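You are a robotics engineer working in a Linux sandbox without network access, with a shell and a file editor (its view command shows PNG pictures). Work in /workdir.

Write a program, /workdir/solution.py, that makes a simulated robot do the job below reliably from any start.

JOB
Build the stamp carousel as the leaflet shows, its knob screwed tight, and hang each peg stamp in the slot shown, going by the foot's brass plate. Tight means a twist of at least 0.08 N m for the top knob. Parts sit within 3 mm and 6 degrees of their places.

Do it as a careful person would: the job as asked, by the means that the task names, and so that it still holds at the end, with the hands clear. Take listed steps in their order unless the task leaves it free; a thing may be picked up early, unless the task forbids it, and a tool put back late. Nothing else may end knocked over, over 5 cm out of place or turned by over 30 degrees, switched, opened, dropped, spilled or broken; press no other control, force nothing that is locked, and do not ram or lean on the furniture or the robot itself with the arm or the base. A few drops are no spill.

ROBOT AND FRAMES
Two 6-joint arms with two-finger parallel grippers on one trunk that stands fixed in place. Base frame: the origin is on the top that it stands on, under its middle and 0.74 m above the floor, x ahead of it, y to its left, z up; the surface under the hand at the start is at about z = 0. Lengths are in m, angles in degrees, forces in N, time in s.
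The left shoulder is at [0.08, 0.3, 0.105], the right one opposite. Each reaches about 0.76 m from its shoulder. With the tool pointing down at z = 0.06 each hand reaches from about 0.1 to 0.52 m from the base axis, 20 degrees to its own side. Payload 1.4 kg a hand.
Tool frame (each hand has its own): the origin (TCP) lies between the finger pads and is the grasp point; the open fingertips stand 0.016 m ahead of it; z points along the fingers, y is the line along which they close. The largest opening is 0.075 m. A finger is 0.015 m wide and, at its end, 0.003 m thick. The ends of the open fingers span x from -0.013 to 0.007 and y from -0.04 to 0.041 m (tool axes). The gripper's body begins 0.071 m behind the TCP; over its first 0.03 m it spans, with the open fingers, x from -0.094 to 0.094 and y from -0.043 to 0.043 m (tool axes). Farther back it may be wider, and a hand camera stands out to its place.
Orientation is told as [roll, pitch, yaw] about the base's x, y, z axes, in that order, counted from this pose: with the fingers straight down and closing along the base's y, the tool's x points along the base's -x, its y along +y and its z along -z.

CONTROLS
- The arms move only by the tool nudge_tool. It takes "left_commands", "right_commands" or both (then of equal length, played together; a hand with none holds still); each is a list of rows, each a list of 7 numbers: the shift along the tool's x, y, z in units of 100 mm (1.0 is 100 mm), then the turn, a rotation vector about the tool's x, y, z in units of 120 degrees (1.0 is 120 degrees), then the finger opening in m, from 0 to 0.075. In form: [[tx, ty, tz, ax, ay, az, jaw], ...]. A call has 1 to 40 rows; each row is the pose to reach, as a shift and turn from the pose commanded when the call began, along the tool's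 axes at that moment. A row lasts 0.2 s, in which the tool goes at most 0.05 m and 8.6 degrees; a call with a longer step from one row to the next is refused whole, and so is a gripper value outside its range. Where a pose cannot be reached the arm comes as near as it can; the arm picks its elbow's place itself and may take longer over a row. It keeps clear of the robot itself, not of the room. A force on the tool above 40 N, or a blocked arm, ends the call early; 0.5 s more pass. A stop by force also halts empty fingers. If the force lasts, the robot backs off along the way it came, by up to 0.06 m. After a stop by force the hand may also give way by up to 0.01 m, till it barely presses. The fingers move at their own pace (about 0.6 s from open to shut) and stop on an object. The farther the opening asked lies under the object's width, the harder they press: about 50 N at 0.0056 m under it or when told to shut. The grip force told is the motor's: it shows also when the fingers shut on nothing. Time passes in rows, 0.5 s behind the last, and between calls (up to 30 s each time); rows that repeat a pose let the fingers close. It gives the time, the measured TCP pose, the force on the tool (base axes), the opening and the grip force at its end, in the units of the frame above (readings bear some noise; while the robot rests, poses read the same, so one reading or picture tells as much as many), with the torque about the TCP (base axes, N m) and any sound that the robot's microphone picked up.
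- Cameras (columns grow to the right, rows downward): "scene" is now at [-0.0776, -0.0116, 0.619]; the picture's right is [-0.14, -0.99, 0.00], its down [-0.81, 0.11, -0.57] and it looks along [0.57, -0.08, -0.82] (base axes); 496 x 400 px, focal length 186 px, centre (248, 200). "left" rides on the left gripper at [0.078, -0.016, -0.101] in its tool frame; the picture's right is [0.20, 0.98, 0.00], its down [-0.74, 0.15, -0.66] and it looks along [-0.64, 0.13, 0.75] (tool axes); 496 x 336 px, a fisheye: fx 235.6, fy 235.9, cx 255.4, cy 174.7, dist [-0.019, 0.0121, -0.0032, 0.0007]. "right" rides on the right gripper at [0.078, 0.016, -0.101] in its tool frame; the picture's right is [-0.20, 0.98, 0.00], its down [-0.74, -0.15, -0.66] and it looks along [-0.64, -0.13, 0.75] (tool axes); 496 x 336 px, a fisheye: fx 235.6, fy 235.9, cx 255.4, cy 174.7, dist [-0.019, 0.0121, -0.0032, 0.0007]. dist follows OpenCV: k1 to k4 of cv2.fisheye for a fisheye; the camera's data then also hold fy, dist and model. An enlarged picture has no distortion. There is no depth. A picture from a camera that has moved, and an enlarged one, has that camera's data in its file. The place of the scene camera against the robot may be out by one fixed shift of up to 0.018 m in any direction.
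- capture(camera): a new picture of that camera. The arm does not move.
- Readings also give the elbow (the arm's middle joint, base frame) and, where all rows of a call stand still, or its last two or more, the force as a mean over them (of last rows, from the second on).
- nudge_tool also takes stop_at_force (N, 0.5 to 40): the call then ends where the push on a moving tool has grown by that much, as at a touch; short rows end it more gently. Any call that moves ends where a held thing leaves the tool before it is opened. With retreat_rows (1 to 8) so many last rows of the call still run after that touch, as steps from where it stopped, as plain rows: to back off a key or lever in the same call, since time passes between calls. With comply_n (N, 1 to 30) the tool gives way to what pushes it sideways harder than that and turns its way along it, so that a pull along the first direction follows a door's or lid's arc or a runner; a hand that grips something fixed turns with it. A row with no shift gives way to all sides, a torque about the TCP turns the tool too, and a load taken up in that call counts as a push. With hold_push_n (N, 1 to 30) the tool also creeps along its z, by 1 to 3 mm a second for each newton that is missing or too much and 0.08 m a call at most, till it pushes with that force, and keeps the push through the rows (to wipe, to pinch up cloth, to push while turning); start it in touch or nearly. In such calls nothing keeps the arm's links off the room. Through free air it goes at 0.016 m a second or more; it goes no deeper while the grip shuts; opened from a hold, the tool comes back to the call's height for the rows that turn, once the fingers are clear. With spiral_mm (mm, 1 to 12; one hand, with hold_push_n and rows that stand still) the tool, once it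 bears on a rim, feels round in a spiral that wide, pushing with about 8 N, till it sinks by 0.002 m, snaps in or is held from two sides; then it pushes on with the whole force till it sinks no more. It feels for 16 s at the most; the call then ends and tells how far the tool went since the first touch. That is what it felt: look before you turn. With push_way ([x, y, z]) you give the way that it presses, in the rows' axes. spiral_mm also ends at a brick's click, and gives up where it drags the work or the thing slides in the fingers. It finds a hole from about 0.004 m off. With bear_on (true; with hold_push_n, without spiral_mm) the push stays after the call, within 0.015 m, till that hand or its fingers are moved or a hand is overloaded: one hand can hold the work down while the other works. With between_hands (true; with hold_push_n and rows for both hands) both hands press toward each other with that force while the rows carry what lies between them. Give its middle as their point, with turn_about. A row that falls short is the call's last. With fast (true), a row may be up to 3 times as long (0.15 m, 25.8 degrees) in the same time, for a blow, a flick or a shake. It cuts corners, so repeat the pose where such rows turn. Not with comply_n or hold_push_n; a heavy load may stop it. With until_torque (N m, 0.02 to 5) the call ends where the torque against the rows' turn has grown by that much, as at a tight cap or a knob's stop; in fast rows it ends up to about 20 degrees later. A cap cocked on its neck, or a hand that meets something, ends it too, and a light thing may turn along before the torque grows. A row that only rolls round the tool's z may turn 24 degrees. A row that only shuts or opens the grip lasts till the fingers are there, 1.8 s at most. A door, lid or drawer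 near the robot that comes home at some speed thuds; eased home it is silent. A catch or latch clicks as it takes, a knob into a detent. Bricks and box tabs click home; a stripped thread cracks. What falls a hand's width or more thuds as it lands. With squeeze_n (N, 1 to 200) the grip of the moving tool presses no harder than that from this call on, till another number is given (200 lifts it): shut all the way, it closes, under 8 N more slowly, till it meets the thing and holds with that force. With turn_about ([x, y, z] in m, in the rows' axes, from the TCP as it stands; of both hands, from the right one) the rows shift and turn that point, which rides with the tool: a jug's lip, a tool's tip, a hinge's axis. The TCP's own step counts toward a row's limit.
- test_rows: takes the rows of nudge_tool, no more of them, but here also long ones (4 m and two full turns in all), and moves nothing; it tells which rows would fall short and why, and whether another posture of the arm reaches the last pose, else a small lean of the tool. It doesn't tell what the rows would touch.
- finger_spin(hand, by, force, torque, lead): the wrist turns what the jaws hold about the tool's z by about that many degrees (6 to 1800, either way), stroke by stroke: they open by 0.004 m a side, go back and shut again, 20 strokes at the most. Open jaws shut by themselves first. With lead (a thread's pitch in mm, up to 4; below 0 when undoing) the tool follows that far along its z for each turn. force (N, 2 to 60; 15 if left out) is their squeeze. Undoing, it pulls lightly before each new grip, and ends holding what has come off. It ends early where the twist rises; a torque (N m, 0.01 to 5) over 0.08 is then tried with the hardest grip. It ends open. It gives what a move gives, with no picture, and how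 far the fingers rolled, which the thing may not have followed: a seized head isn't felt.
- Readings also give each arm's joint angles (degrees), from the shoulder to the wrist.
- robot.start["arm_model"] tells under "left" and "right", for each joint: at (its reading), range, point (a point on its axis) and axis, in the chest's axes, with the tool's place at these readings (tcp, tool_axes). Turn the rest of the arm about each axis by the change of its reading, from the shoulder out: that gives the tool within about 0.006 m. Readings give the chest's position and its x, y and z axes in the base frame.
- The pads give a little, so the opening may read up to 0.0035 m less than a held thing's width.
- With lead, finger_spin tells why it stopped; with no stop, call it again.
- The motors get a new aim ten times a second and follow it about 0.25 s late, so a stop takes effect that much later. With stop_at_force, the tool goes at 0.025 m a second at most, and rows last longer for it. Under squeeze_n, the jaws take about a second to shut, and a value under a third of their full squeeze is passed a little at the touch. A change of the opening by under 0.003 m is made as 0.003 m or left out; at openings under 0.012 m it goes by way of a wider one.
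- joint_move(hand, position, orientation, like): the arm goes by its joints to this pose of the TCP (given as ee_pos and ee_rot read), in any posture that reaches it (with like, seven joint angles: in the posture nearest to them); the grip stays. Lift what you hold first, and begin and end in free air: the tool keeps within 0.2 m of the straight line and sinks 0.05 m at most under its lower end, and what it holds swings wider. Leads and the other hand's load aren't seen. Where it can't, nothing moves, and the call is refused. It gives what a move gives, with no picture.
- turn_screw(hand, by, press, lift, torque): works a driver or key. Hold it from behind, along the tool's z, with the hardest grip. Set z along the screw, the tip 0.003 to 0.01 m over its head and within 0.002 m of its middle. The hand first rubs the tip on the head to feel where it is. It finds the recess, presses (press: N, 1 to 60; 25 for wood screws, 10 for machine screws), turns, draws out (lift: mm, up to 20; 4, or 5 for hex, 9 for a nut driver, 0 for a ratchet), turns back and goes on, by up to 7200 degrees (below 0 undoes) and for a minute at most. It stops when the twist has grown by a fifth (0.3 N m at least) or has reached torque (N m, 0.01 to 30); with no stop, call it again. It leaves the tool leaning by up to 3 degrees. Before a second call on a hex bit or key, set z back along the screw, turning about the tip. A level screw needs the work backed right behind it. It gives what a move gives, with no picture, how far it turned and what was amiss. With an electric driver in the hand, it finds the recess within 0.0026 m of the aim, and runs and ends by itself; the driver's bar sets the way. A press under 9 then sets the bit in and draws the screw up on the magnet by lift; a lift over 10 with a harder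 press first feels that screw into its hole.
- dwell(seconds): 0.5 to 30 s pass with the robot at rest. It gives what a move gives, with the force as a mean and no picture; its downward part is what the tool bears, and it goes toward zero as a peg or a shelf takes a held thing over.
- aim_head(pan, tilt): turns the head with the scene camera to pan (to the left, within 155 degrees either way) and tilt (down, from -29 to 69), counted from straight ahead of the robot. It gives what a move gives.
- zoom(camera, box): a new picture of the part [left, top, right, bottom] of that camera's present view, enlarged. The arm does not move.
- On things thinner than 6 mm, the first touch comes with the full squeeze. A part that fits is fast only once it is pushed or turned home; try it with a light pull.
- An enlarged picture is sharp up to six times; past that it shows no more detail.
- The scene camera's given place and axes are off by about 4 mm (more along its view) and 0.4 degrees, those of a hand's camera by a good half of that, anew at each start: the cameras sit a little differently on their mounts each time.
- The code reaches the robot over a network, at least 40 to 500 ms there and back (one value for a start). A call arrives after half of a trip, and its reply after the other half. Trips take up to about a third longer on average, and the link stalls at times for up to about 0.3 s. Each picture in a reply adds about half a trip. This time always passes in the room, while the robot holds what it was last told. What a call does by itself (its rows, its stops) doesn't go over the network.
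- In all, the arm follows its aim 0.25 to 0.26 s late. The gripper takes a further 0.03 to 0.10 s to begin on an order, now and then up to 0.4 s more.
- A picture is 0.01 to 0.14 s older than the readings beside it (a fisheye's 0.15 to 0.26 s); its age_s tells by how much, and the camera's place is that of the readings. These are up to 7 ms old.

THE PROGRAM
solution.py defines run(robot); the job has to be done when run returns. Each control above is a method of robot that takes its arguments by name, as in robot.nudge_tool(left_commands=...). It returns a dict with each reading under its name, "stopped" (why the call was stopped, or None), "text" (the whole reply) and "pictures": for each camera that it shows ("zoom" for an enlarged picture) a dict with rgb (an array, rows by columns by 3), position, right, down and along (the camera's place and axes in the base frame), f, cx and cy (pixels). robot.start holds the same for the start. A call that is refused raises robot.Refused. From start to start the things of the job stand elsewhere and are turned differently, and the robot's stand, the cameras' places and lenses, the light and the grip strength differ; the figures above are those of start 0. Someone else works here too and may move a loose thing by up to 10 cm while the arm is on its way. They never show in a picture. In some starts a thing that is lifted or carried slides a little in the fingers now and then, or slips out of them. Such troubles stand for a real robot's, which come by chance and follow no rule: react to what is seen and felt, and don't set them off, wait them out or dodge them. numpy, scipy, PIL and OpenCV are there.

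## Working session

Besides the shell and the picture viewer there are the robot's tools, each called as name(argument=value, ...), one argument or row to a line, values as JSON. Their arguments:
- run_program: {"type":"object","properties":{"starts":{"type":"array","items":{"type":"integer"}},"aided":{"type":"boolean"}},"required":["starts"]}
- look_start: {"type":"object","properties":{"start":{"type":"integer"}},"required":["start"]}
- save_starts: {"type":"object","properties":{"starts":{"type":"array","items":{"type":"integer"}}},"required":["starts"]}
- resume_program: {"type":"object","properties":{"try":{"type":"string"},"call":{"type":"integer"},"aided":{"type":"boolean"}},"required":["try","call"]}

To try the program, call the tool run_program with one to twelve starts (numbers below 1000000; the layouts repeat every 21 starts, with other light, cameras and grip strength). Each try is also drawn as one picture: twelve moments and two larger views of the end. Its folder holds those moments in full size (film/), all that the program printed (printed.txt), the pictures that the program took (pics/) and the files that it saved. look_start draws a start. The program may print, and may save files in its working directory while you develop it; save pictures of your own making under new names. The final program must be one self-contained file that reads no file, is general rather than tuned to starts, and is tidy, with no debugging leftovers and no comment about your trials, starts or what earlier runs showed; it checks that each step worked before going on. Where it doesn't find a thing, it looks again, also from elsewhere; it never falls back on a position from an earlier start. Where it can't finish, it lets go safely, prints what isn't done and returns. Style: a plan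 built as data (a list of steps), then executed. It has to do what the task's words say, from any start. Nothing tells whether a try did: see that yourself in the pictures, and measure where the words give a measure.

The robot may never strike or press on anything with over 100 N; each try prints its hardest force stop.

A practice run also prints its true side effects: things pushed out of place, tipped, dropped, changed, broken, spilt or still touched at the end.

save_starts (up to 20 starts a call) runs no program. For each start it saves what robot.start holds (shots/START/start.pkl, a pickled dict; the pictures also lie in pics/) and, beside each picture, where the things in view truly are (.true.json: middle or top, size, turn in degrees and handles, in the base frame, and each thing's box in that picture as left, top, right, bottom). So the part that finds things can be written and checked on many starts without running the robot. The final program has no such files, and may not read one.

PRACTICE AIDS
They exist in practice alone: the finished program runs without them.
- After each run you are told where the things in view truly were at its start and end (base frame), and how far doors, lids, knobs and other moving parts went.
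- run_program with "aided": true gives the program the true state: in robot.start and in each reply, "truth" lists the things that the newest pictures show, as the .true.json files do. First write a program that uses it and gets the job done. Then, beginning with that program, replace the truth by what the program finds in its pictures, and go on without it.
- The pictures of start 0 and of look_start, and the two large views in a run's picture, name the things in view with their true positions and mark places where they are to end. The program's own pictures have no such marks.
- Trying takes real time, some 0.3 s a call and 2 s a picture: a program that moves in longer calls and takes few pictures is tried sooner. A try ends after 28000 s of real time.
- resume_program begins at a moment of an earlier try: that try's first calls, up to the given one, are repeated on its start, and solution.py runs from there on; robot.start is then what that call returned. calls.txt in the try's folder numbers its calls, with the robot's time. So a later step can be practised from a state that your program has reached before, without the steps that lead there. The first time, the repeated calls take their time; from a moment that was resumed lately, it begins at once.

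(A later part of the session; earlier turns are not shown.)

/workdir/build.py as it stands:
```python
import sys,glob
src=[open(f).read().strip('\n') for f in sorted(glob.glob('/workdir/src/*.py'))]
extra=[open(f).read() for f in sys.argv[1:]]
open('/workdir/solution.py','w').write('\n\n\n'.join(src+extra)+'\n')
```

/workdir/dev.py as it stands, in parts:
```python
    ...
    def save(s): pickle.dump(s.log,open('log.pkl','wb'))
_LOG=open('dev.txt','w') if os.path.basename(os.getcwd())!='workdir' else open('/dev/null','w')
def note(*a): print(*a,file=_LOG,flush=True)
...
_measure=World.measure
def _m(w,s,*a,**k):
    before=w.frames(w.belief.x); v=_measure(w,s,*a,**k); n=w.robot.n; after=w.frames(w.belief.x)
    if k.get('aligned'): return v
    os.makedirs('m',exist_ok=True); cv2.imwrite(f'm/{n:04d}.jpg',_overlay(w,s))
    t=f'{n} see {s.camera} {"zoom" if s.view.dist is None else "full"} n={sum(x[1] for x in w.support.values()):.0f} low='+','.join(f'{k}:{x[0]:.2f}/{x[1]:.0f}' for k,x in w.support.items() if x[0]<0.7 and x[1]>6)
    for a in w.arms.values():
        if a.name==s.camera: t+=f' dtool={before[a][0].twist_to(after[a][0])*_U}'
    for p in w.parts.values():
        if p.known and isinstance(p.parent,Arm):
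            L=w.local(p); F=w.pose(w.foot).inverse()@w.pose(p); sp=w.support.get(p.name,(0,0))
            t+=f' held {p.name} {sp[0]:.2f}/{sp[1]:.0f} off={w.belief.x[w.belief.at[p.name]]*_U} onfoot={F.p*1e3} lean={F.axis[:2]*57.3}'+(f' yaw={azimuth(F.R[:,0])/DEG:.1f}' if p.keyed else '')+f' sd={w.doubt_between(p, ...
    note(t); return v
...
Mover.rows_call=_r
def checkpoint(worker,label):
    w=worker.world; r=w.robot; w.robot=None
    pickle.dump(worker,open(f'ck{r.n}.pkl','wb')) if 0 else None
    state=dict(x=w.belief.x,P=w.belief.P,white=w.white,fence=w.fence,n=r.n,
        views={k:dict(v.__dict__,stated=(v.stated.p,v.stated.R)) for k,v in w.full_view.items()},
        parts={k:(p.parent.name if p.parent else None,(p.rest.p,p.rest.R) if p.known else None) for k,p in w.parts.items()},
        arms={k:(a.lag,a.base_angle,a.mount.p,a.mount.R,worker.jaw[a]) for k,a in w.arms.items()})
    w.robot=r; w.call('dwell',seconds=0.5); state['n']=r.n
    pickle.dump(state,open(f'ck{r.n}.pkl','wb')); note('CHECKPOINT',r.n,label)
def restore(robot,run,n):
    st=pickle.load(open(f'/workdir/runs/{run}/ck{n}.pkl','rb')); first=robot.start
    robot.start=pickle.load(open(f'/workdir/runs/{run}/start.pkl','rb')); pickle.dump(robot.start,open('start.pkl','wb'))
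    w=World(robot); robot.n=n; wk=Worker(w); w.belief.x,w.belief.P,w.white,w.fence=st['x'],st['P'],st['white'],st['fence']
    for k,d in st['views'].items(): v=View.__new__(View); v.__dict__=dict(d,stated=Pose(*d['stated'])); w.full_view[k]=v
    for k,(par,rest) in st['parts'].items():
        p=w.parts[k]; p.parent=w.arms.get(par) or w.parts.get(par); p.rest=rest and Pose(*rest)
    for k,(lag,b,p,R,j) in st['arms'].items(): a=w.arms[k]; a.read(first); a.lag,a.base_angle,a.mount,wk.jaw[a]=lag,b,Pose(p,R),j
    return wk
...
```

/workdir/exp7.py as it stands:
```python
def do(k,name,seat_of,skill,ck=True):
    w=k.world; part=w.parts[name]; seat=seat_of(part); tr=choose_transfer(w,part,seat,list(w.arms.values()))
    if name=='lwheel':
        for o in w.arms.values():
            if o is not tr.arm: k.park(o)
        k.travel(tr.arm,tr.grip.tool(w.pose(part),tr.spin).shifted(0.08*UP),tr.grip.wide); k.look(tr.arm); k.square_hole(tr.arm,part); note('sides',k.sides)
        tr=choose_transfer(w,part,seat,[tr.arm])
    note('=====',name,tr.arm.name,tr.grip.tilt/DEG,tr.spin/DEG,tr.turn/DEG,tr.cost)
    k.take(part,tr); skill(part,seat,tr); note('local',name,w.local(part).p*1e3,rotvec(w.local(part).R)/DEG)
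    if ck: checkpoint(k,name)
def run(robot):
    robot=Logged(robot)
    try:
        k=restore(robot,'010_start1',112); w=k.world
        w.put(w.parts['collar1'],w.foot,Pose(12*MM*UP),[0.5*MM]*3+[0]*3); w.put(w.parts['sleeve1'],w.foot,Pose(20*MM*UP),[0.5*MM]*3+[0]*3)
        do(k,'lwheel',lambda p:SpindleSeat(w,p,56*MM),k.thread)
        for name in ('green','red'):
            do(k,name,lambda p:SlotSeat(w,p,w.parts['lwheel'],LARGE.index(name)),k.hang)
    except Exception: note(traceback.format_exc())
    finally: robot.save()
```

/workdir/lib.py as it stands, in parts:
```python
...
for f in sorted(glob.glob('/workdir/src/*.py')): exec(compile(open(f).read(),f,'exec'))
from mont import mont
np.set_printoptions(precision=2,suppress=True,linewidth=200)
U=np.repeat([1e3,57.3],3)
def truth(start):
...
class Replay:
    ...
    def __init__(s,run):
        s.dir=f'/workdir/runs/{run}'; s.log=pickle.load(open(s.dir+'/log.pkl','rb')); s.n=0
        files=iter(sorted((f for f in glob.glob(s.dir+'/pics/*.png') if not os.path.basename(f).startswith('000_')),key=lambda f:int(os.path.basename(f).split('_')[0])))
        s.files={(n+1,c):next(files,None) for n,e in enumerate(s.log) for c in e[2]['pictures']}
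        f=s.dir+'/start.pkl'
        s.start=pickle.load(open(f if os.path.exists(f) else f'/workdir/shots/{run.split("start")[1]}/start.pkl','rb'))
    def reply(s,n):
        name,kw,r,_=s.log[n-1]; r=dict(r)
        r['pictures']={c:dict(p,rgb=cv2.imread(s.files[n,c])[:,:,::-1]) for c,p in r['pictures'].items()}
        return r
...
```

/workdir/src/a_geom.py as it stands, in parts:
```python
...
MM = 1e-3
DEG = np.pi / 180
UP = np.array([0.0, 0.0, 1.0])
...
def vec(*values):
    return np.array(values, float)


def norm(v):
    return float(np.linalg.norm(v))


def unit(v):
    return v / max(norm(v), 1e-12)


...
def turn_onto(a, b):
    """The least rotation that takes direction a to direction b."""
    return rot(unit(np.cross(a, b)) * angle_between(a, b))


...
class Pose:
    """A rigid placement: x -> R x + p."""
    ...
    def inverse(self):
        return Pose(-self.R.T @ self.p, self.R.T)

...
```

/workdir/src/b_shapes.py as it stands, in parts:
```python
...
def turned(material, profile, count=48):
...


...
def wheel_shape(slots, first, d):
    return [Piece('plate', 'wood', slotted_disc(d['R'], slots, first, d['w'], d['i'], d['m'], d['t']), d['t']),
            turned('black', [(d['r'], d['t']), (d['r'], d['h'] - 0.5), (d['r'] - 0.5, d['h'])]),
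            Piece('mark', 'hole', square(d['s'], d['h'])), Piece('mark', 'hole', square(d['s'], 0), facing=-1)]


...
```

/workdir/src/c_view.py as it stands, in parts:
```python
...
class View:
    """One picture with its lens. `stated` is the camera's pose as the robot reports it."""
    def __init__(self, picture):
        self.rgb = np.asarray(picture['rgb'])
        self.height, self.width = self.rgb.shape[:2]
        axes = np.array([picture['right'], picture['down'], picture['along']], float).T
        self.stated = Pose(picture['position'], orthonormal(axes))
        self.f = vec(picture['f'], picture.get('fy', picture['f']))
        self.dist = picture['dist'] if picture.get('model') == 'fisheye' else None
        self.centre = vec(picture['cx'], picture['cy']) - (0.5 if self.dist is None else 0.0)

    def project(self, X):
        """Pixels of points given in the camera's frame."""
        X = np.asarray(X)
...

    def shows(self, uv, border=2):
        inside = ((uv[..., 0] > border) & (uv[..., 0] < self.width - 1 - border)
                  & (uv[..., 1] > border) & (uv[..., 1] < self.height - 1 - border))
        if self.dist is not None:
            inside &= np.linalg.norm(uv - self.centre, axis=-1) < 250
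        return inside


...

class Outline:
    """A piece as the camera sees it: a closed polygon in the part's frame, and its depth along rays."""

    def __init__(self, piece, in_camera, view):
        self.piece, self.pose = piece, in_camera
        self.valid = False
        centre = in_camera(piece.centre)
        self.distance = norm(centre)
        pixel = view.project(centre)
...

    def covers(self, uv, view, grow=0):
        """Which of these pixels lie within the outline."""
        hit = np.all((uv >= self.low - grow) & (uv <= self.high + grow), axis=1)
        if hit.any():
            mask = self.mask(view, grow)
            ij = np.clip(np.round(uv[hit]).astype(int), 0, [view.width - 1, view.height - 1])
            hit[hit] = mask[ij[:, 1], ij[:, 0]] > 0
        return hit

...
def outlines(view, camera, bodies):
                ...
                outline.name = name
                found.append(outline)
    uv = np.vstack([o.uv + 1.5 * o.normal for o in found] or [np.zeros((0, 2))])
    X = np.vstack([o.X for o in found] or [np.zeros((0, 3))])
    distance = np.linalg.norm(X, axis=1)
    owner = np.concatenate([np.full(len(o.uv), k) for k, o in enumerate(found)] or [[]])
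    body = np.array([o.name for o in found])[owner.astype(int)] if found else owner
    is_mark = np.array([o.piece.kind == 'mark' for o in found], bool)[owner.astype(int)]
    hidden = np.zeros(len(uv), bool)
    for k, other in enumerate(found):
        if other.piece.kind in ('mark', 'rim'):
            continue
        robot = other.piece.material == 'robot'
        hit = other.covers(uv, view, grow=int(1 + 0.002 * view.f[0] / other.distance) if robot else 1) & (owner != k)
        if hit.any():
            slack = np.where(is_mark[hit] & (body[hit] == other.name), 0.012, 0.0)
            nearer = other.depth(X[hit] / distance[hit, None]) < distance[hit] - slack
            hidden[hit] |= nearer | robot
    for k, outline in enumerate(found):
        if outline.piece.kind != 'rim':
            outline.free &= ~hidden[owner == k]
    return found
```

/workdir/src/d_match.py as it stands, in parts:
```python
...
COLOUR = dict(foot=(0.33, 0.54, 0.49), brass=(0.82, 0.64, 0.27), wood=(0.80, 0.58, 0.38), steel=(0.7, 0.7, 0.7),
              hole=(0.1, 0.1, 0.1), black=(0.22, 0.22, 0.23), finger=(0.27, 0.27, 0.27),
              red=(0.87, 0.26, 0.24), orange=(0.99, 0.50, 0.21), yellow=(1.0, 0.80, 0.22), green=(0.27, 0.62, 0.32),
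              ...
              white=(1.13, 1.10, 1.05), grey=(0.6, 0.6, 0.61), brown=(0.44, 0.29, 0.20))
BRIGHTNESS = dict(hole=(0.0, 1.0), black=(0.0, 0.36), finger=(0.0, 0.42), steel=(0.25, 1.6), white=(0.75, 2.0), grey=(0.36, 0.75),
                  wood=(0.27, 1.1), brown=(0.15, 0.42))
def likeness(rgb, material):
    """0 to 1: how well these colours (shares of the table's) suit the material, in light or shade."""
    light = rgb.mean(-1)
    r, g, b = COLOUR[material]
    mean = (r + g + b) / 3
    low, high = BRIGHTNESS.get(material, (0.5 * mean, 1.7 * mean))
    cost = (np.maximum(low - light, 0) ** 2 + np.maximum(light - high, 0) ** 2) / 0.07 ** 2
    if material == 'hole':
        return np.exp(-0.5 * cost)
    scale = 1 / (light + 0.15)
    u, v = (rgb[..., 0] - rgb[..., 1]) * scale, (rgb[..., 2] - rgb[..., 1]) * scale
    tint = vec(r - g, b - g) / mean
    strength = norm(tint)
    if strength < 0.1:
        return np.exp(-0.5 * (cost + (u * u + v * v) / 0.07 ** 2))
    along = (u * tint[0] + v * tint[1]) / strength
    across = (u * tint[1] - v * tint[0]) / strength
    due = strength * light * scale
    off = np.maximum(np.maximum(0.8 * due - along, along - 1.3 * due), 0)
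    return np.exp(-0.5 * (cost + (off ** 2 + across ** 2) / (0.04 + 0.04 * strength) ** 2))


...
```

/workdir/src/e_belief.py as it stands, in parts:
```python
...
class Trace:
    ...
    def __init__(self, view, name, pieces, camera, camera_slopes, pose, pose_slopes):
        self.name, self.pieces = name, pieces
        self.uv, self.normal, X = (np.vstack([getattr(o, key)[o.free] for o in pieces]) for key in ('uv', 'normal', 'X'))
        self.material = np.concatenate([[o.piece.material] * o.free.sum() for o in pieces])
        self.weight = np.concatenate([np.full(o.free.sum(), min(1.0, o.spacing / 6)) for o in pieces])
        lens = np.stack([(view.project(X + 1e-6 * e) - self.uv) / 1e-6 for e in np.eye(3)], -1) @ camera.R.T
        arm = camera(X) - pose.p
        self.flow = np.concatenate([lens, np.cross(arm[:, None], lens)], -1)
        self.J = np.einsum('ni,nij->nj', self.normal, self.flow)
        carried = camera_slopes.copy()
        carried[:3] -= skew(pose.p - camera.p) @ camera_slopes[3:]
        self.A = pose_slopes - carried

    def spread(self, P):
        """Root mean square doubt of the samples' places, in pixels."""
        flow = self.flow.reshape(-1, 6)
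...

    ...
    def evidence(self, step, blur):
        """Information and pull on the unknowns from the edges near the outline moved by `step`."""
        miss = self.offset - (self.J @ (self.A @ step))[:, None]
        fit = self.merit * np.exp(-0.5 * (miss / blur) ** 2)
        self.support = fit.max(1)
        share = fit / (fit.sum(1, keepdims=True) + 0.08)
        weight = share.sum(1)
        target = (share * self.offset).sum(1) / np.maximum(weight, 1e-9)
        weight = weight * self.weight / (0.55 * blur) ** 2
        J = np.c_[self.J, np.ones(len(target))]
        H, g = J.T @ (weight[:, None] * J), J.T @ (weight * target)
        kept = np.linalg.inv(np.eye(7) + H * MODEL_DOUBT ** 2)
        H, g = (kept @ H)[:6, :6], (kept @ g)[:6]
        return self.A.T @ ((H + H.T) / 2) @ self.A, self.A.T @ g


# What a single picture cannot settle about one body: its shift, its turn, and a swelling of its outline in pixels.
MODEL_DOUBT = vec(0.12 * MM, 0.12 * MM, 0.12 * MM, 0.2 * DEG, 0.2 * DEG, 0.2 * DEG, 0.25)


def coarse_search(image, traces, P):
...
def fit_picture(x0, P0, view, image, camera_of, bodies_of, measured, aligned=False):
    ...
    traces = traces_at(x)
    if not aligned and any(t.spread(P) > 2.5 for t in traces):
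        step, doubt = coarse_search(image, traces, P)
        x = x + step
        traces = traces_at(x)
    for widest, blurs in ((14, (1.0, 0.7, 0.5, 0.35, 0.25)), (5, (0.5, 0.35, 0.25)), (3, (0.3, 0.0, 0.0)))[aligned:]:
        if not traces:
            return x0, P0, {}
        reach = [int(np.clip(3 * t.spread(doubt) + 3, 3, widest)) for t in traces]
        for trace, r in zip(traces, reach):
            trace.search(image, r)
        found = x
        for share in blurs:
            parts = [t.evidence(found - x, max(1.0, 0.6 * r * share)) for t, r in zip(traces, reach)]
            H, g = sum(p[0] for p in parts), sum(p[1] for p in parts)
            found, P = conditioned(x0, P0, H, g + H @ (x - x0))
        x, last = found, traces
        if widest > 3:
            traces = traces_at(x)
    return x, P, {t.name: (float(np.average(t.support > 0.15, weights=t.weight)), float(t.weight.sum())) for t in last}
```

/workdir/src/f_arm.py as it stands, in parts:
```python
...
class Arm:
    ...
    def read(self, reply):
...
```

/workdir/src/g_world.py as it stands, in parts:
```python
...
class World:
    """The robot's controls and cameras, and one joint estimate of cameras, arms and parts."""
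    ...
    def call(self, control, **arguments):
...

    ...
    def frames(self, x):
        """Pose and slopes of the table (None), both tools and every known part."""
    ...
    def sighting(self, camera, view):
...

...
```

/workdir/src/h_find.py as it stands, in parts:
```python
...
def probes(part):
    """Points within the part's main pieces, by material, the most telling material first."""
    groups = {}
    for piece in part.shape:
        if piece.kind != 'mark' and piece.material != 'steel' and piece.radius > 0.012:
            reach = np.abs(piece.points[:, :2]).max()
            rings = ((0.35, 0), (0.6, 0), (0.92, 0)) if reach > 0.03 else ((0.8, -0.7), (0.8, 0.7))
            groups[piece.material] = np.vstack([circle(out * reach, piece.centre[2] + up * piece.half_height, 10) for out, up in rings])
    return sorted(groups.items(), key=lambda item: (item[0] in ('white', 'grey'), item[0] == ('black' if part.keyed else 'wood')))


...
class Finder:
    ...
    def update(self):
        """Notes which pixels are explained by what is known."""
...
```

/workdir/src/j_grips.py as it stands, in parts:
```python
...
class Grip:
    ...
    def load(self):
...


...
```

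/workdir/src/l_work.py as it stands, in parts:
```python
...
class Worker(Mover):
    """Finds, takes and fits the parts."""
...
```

View /tmp/m.png

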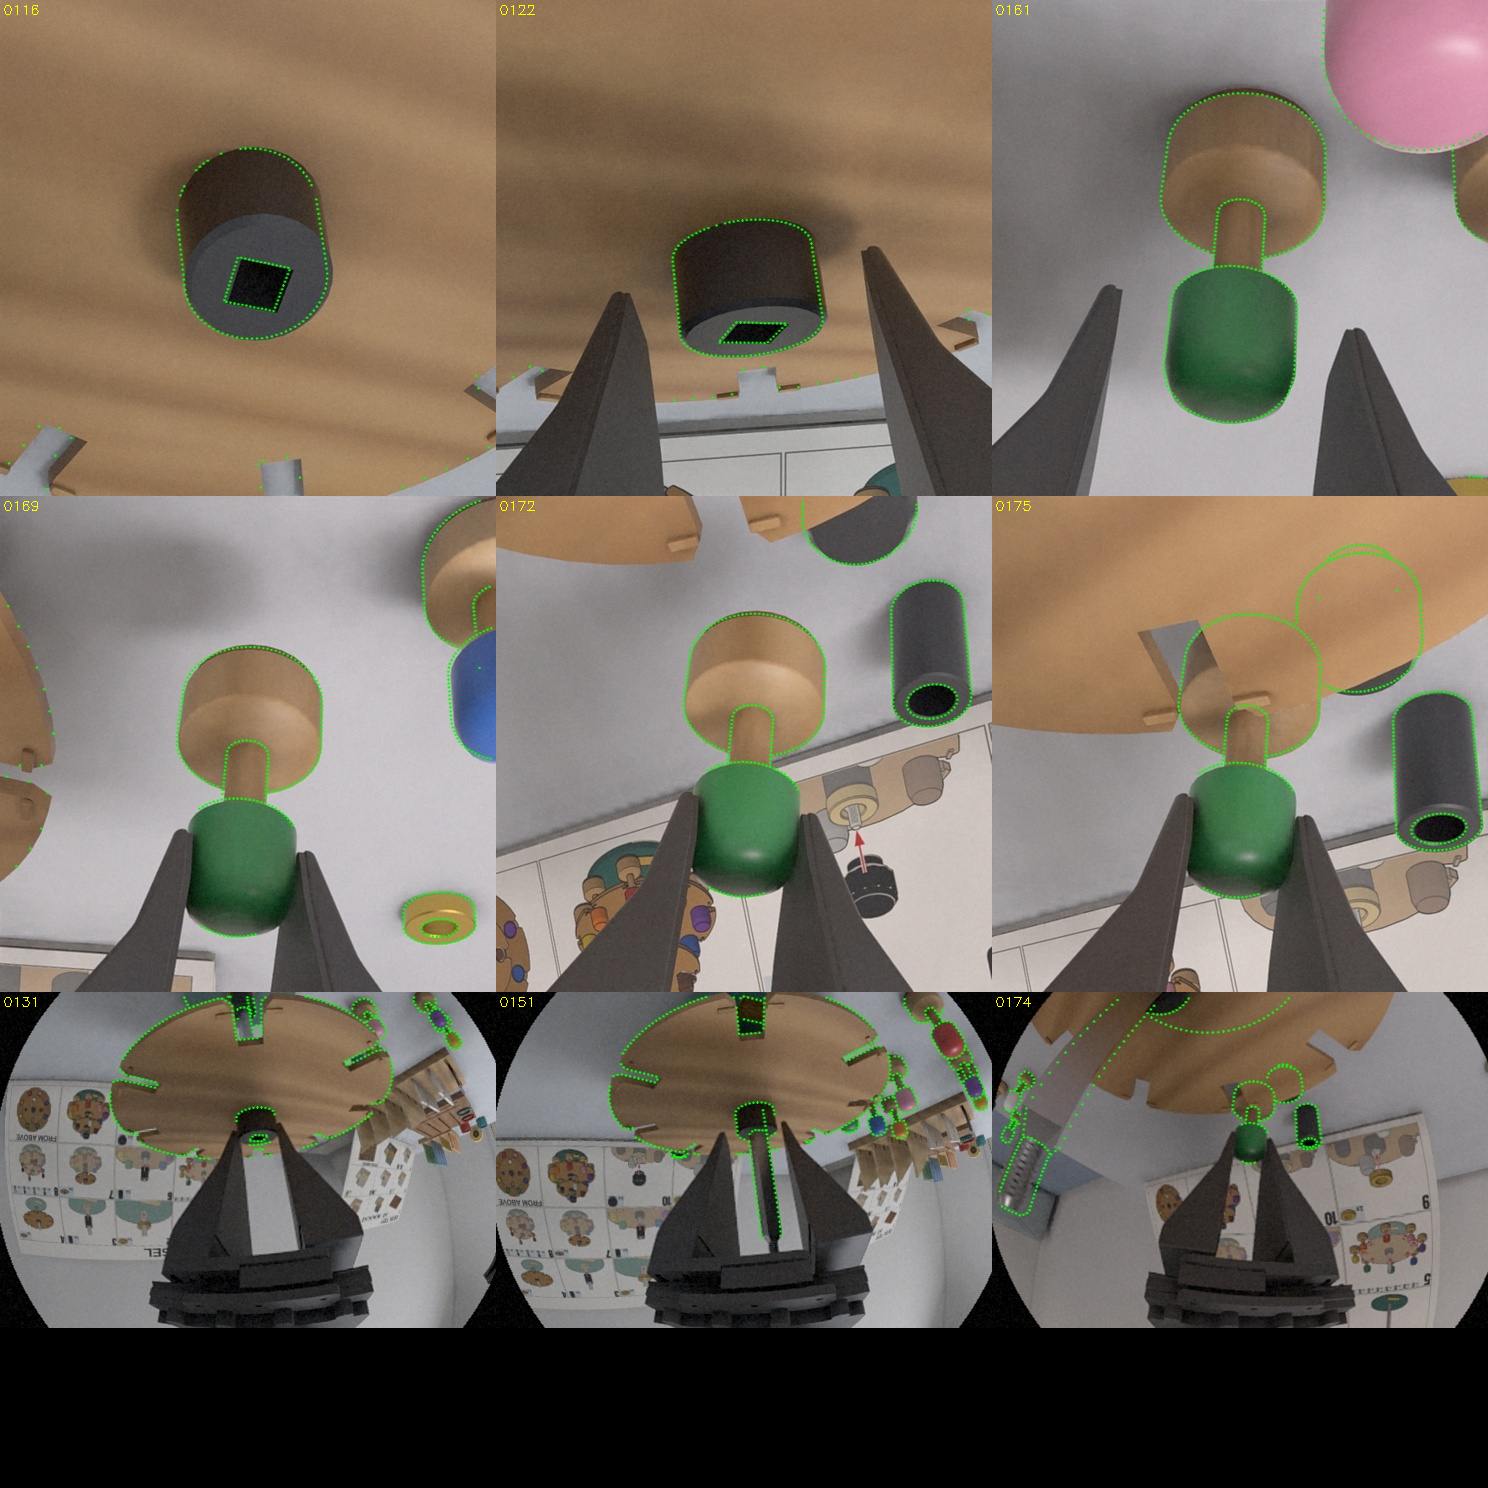

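```bash
cd /workdir && python3 - <<'E'
s=open('src/c_view.py').read()
a=s.index('class Outline:'); b=s.index('    def covers(')
s=s[:a]+'''def clipped(X, planes):
    """The part of a closed polygon that lies within these planes through the origin."""
    for plane in planes:
        depth = X @ plane
        if len(X) and depth.min() < 0:
            after = np.roll(depth, -1)
            cuts = (depth < 0) != (after < 0)
            crossing = X + (depth / np.where(cuts, depth - after, 1))[:, None] * (np.roll(X, -1, 0) - X)
            X = np.stack([X, crossing], 1)[np.c_[depth >= 0, cuts]]
    return X


class Outline:
    """A piece as the camera sees it: samples along its silhouette, the area that it covers, and its depth along rays."""

    def __init__(self, piece, in_camera, view):
        self.piece, self.pose, self.valid = piece, in_camera, False
        self.distance = norm(in_camera(piece.centre))
        if (view.planes @ in_camera(piece.centre)).min() < -piece.radius:
            return
        start, end = self.silhouette(in_camera.inverse().p)
        areas = [piece.points - share * piece.thickness * UP for share in (0, 0.5, 1)] if piece.thickness else [start]
        self.faces = [view.polygon(X) for X in (clipped(in_camera(area), view.planes) for area in areas) if len(X) > 2]
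        if not self.faces:
            return
        self.low, self.high = np.vstack(self.faces).min(0) / 8, np.vstack(self.faces).max(0) / 8
        self.spread_samples(in_camera(start), in_camera(end), view)
        if piece.kind == 'plate':
            self.free &= ~self.covers(self.uv + 2.5 * self.normal, view)
        self.valid = True

    def silhouette(self, eye):
        """Starts and ends of the edges that bound the piece, clockwise as seen from the eye."""
        piece = self.piece
        if piece.kind == 'hull':
            nearest = piece.centre + np.clip(eye[2] - piece.centre[2], -piece.half_height, piece.half_height) * UP
            ahead = (piece.points - eye) @ turn_onto(UP, nearest - eye)
            flat = (ahead[:, :2] / ahead[:, 2:].clip(1e-4)).astype(np.float32)
            start = piece.points[cv2.convexHull(flat, returnPoints=False)[:, 0]]
            return start, np.roll(start, -1, 0)
        start, end = piece.points.copy(), np.roll(piece.points, -1, 0)
        if piece.kind == 'rim':
            return (start[:-1], end[:-1]) if np.cross(start - eye, end - eye).sum(0) @ (piece.centre - eye) > 0 else (end[:-1], start[:-1])
        above = eye[2] > piece.points[0, 2] - piece.thickness / 2
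        if piece.kind == 'mark' and above != (piece.facing > 0):
            return start[:0], end[:0]
        lower = (np.sum(np.cross(end - start, UP) * (eye - start), 1) > 0) == above
        start[lower, 2] -= piece.thickness
        end[lower, 2] -= piece.thickness
        return (end, start) if above else (start, end)

    def spread_samples(self, start, end, view):
        """Evenly spaced samples on the stretches of these edges that are in view, with their outward normals."""
        d0, d1 = start @ view.planes.T, end @ view.planes.T
        cut = d0 / np.where(d0 == d1, 1e-12, d0 - d1)
        first, last = np.where(d0 < 0, np.where(d1 < 0, 1, cut), 0).max(1), np.where(d1 < 0, np.where(d0 < 0, 0, cut), 1).min(1)
        way = end - start
        a, b = start + first[:, None] * way, start + last[:, None] * way
        length = np.linalg.norm(view.project(b) - view.project(a), axis=1) * (last > first)
        total = np.r_[0, np.cumsum(length)]
        count = int(np.clip(total[-1] / 4, 12, 260 if self.piece.kind == 'plate' else 110))
        at = (np.arange(count) + 0.5) * total[-1] / count
        edge = np.clip(np.searchsorted(total, at) - 1, 0, len(length) - 1)
        share = (at - total[edge]) / np.maximum(length[edge], 1e-9)
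        near, far = share * np.linalg.norm(a[edge], axis=1), (1 - share) * np.linalg.norm(b[edge], axis=1)
        self.X = a[edge] + (near / (near + far))[:, None] * (b - a)[edge]
        self.uv = view.project(self.X)
        tangent = view.project(self.X + 1e-3 * way[edge]) - self.uv
        self.normal = np.c_[tangent[:, 1], -tangent[:, 0]] / np.linalg.norm(tangent, axis=1, keepdims=True).clip(1e-12)
        self.spacing = total[-1] / count
        self.free = view.shows(self.uv, 4) & (total[-1] > 0)

'''+s[b:]
s=s.replace('''(0.5 if self.dist is None else 0.0)
''','''(0.5 if self.dist is None else 0.0)
        x, y = (np.maximum(self.centre, vec(self.width, self.height) - self.centre) + 40) / self.f if self.dist is None else (2.6, 2.6)
        self.planes = np.array([unit(vec(*plane)) for plane in ((1, 0, x), (-1, 0, x), (0, 1, y), (0, -1, y))])
''')
s=s.replace('''    def shows(self, uv, border=2):''','''    def polygon(self, X):
        """A polygon in the camera's frame as a contour for drawing, in eighths of a pixel."""
        if self.dist is not None:
            rays = X / np.linalg.norm(X, axis=1, keepdims=True)
            X = (rays[:, None] + np.arange(0, 1, 0.125)[:, None] * (np.roll(rays, -1, 0) - rays)[:, None]).reshape(-1, 3)
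        return np.round(self.project(X) * 8).astype(np.int32)

    def shows(self, uv, border=2):''')
s=s.replace('''    hidden = np.zeros(len(uv), bool)
''','''    material = np.array([o.piece.material for o in found])[owner.astype(int)] if found else owner
    hidden = np.zeros(len(uv), bool)
''').replace("hidden[hit] |= nearer | robot","hidden[hit] |= nearer | robot | (material[hit] == other.piece.material)")
open('src/c_view.py','w').write(s)

s=open('src/b_shapes.py').read()
s=s.replace("turned('black', [(d['r'], d['t']),","turned('hub', [(d['r'], d['t']),")
open('src/b_shapes.py','w').write(s)
s=open('src/h_find.py').read()
s=s.replace("('black' if part.keyed else 'wood')","('hub' if part.keyed else 'wood')")
open('src/h_find.py','w').write(s)
s=open('src/d_match.py').read()
s=s.replace("finger=(0.27, 0.27, 0.27),","finger=(0.27, 0.27, 0.27), hub=(0.22, 0.21, 0.21),").replace("black=(0.0, 0.36),","black=(0.0, 0.36), hub=(0.0, 0.4),")
s=s.replace("(u * u + v * v) / 0.07 ** 2))","(u * u + v * v) / (0.16 if material == 'hub' else 0.07) ** 2))")
open('src/d_match.py','w').write(s)
s=open('src/e_belief.py').read()
s=s.replace("""        lens = np.stack(""","""        self.blur = np.maximum(1.0, SHAPE_DOUBT * view.f[0] / np.linalg.norm(X, axis=1))
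        lens = np.stack(""")
s=s.replace("""        miss = self.offset - (self.J @ (self.A @ step))[:, None]
        fit = self.merit * np.exp(-0.5 * (miss / blur) ** 2)
""","""        miss, blur = self.offset - (self.J @ (self.A @ step))[:, None], np.maximum(self.blur, blur)
        fit = self.merit * np.exp(-0.5 * (miss / blur[:, None]) ** 2)
""")
s=s.replace("max(1.0, 0.6 * r * share)","0.6 * r * share")
s=s.replace("reach = [int(np.clip(3 * t.spread(doubt) + 3, 3, widest)) for t in traces]","reach = [int(min(3 * t.spread(doubt) + 2, widest - 1) + np.median(t.blur) ** 1.5) for t in traces]")
s=s.replace("0.2 * DEG, 0.25)\n","0.2 * DEG, 0.25)\nSHAPE_DOUBT = 0.16 * MM\n")
open('src/e_belief.py','w').write(s)

s=open('dev.py').read()
a=s.index('def checkpoint'); 
s=s[:a]+'''def state_of(w,worker=None):
    return dict(x=w.belief.x.copy(),P=w.belief.P.copy(),white=w.white,fence=w.fence,n=w.robot.n,
        views={k:dict(v.__dict__,rgb=None,stated=(v.stated.p,v.stated.R)) for k,v in w.full_view.items()},
        parts={k:(p.parent.name if p.parent else None,(p.rest.p,p.rest.R) if p.known else None) for k,p in w.parts.items()},
        extra={k:{a:b for a,b in p.__dict__.items() if isinstance(b,(bool,int,float,str))} for k,p in w.parts.items()},
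        readings={k:(a.reading.p,a.reading.R,a.joints,a.opening) for k,a in w.arms.items()},
        arms={k:(a.lag,a.base_angle,a.mount.p,a.mount.R,worker.jaw[a] if worker else 0) for k,a in w.arms.items()})
def set_state(w,st,wk=None):
    w.belief.x,w.belief.P,w.white,w.fence=st['x'].copy(),st['P'].astype(float),st['white'],st['fence']
    for k,d in st['views'].items(): v=View.__new__(View); v.__dict__=dict(d,stated=Pose(*d['stated'])); w.full_view[k]=v
    for k,(par,rest) in st['parts'].items():
        p=w.parts[k]; p.parent=w.arms.get(par) or w.parts.get(par); p.rest=rest and Pose(*rest); p.__dict__.update(st.get('extra',{}).get(k,{}))
    for k,(lag,b,p,R,j) in st['arms'].items():
        a=w.arms[k]; a.lag,a.base_angle,a.mount=lag,b,Pose(p,R)
        if wk: wk.jaw[a]=j
        if 'readings' in st: r=st['readings'][k]; a.reading,a.joints,a.opening=Pose(r[0],r[1]),r[2],r[3]
def checkpoint(worker,label):
    w=worker.world; w.call('dwell',seconds=0.5)
    pickle.dump(state_of(w,worker),open(f'ck{w.robot.n}.pkl','wb')); note('CHECKPOINT',w.robot.n,label)
def restore(robot,run,n):
    st=pickle.load(open(f'/workdir/runs/{run}/ck{n}.pkl','rb')); first=robot.start
    robot.start=pickle.load(open(f'/workdir/runs/{run}/start.pkl','rb')); pickle.dump(robot.start,open('start.pkl','wb'))
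    w=World(robot); robot.n=n; wk=Worker(w); set_state(w,st,wk)
    for a in w.arms.values(): keep=a.lag,a.base_angle; a.read(first); a.lag,a.base_angle=keep
    return wk
def begin(robot):
    pickle.dump(dict(robot.start),open('start.pkl','wb')); return Worker(World(robot))
'''
s=s.replace("""    before=w.frames(w.belief.x); v=_measure(w,s,*a,**k); n=w.robot.n; after=w.frames(w.belief.x)
    if k.get('aligned'): return v
    os.makedirs('m',exist_ok=True);""","""    if k.get('aligned') or OFFLINE: return _measure(w,s,*a,**k)
    os.makedirs('m',exist_ok=True); n=w.robot.n
    if SNAP: st=state_of(w); st['P']=st['P']; st['camera']=s.camera; st['names']=a[0] if a else None; pickle.dump(st,open(f'm/{n:04d}.pkl','wb'))
    before=w.frames(w.belief.x); v=_measure(w,s,*a,**k); after=w.frames(w.belief.x)
   """)
s=s.replace("_LOG=open('dev.txt','w') if os.path.basename(os.getcwd())!='workdir' else open('/dev/null','w')","OFFLINE=os.path.basename(os.getcwd())=='workdir'; SNAP=True\n_LOG=open('/dev/null' if OFFLINE else 'dev.txt','w')")
open('dev.py','w').write(s)

s=open('lib.py').read()
s=s.replace("from mont import mont\n","from mont import mont\nexec(compile(open('/workdir/dev.py').read(),'dev.py','exec'))\n")
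s=s.replace("s.files={(n+1,c):next(files,None)","s.first=int(open(s.dir+'/dev.txt').read().split()[0])-1 if 0 else 0\n        s.files={(n+1,c):next(files,None)")
s+='''
def snapshot(run,n,_c={}):
    """World and sighting as they were just before the measure at call n."""
    if run not in _c: _c[run]=Replay(run)
    R=_c[run]; st=pickle.load(open(f'{R.dir}/m/{n:04d}.pkl','rb')); w=World(R); set_state(w,st)
    first=int(open(R.dir+'/first.txt').read()) if os.path.exists(R.dir+'/first.txt') else 0
    pic=list(R.reply(n-first)['pictures'].values())[0]
    return w,w.sighting(st['camera'],View(pic)),st['names']
def snaps(run): return sorted(int(os.path.basename(f)[:-4]) for f in glob.glob(f'/workdir/runs/{run}/m/*.pkl'))
'''
open('lib.py','w').write(s)
s=open('dev.py').read()
s=s.replace("    w=World(robot); robot.n=n;","    open('first.txt','w').write(str(n)); w=World(robot); robot.n=n;")
open('dev.py','w').write(s)
E
ls runs/011_start1/pics | head -8; cat t12.py
```

```text
137_right.json
137_right.png
138_zoom.json
138_zoom.png
140_right.json
140_right.png
142_right.json
142_right.png
exec(open('lib.py').read())
for st in sys.argv[1:]:
    r=Replay(f'009_start{st}'); w=World(r); r.n=2; w.call('nudge_tool'); w.capture('scene'); s=w.panorama()
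    t=time.time(); F=Finder(w,s); out=[]
    F.find(list(w.parts.values()))
    for k,sc in F.scores.items():
        sc=sorted(sc)[::-1]+[0,0]
        if sc[0]<0.8 or sc[1]>0.45 and k not in('collar1','sleeve1'): out.append('%s %.2f/%.2f'%(k,sc[0],sc[1]))
    T=truth(st); E={k:min(((w.pose(w.parts[k]).p-T[j].p)[:2]*1e3 for j in T if j[:5]==k[:5]),key=norm) for k in T if w.parts[k].known}
    m=np.median(list(E.values()),0)
    print(st,'%.1fs'%(time.time()-t),out,'missing',[p.name for p in w.parts.values() if not p.known],'off',m,'max',max((round(norm(e-m),1),k) for k,e in E.items()),
      'yaw',[round(wrap(azimuth(w.pose(w.parts[k]).R[:,0])-azimuth(T[k].R[:,0]),per*DEG)/DEG,1) for k,per in(('foot',360),('lwheel',45),('swheel',90)) if w.parts[k].known],w.belief.x[:6]*U,np.sqrt(np.diag(w.belief.P))[:6]*U)
    cv2.imwrite(f'pics/f{st}.png',overlay(w,s,label=True))
```

```bash
cd /workdir && python3 t12.py 0 3 7 12 16 17 19 2>&1 | cut -c1-260; sed -i "s/k=restore(robot,'010_start1',112); w=k.world/k=restore(robot,'011_start1',154); w=k.world/; /w.put(w.parts\['collar1'\]/d; /do(k,'lwheel'/d" exp7.py; python3 build.py dev.py exp7.py; head -3 runs/011_start1/calls.txt; tail -3 runs/011_start1/calls.txt
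```

```text
0 9.9s ['white 0.96/0.55'] missing [] off [4.47 1.54] max (3.2, 'lwheel') yaw [0.9, 0.2, 0.3] [ -0.29  -0.12 -19.16   0.69  -0.09  -0.03] [9.13 9.14 0.66 0.07 0.08 0.39]
3 10.0s ['foot 0.65/0.28', 'knob 1.00/0.50'] missing [] off [-5.18 -1.83] max (1.5, 'collar2') yaw [-0.3, 0.2, -0.0] [ -0.43   0.08 -16.77  -0.22  -0.39   0.03] [9.13 9.14 0.66 0.07 0.08 0.39]
7 9.6s ['foot 0.72/0.00'] missing [] off [1.1  4.79] max (2.3, 'sleeve2') yaw [0.7, 0.5, 0.6] [ -0.21   0.16 -22.26  -0.35  -0.22  -0.01] [9.13 9.14 0.68 0.08 0.08 0.39]
12 9.9s ['foot 0.76/0.32'] missing [] off [4.3  3.04] max (1.6, 'yellow') yaw [0.5, -0.4, -0.4] [ -0.44  -0.2  -10.29   0.14  -0.48   0.03] [9.13 9.14 0.69 0.08 0.08 0.39]
16 10.0s ['foot 0.67/0.00', 'knob 0.92/0.49'] missing [] off [4.87 5.25] max (2.2, 'pink') yaw [0.4, 0.4, 0.6] [ -0.65  -0.15 -16.84   0.19  -0.49   0.05] [9.13 9.14 0.72 0.08 0.08 0.39]
17 10.2s [] missing [] off [ 1.78 -2.97] max (3.0, 'white') yaw [-0.8, -0.7, -0.3] [ -0.35  -0.19 -12.95   0.39  -0.11  -0.03] [9.13 9.14 0.67 0.07 0.08 0.39]
19 9.7s ['foot 0.79/0.00', 'white 0.89/0.46'] missing [] off [7.09 0.08] max (2.4, 'collar1') yaw [-0.0, 0.3, -0.1] [ -0.47  -0.07 -19.46   0.06  -0.47  -0.04] [9.13 9.14 0.63 0.07 0.08 0.39]
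1 1.1 s aim_head
2 4.6 s nudge_tool
3 8.0 s nudge_tool
173 218.6 s nudge_tool
174 218.7 s capture
175 219.1 s zoom
```

resume_program(
  try="011_start1",
  call=154,
)

```text
start 1: the program ran to its end; ended at 282 s after 82 calls; force stops 0; side effects: none; picture: runs/012_start1/film.png
truly, at the start (base frame, m): carousel foot middle [0.331, 0.022, 0.073], turned -82.0 degrees; brass collar middle [0.482, 0.215, 0.004], turned -162.0 degrees; spindle sleeve middle [0.403, 0.204, 0.018], turned -167.0 degrees; large slotted wheel middle [0.418, -0.216, 0.009], turned -98.0 degrees; spindle sleeve middle [0.491, 0.016, 0.018], turned 146.0 degrees; small slotted wheel middle [0.14, -0.038, 0.009], turned -107.0 degrees; brass collar middle [0.418, 0.247, 0.004], turned -168.0 degrees; large red peg stamp middle [0.221, 0.101, 0.027], turned -159.0 degrees; large orange peg stamp middle [0.328, 0.24, 0.027], turned -179.0 degrees; large yellow peg stamp middle [0.214, 0.264, 0.027], turned 170.0 degrees; large green peg stamp middle [0.343, 0.141, 0.027], turned -176.0 degrees; large teal peg stamp middle [0.167, 0.071, 0.027], turned 167.0 degrees; large blue peg stamp middle [0.336, 0.189, 0.027], turned 169.0 degrees; large purple peg stamp middle [0.216, 0.208, 0.027], turned 150.0 degrees; large pink peg stamp middle [0.284, 0.158, 0.027], turned 171.0 degrees; small white peg stamp middle [0.281, -0.207, 0.024], turned 171.0 degrees
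truly, at the end (base frame, m): carousel foot middle [0.332, 0.023, 0.073], turned -82.0 degrees; brass collar middle [0.482, 0.215, 0.004], turned -162.0 degrees; large slotted wheel middle [0.332, 0.023, 0.065], turned -80.0 degrees; spindle sleeve middle [0.491, 0.016, 0.018], turned 146.0 degrees; small slotted wheel middle [0.14, -0.038, 0.009], turned -107.0 degrees; large red peg stamp middle [0.275, -0.012, 0.053], turned -165.0 degrees; large orange peg stamp middle [0.328, 0.24, 0.027], turned -179.0 degrees; large yellow peg stamp middle [0.214, 0.264, 0.027], turned 170.0 degrees; large green peg stamp middle [0.396, 0.007, 0.053], turned 152.0 degrees; large teal peg stamp middle [0.167, 0.071, 0.027], turned 167.0 degrees; large blue peg stamp middle [0.336, 0.189, 0.027], turned 169.0 degrees; large purple peg stamp middle [0.216, 0.208, 0.027], turned 150.0 degrees; large pink peg stamp middle [0.284, 0.158, 0.027], turned 171.0 degrees; small white peg stamp middle [0.281, -0.207, 0.024], turned 171.0 degrees; small black peg stamp middle [0.245, -0.266, 0.024], turned 159.0 degrees; small grey peg stamp middle [0.282, -0.326, 0.024], turned 169.0 degrees
```

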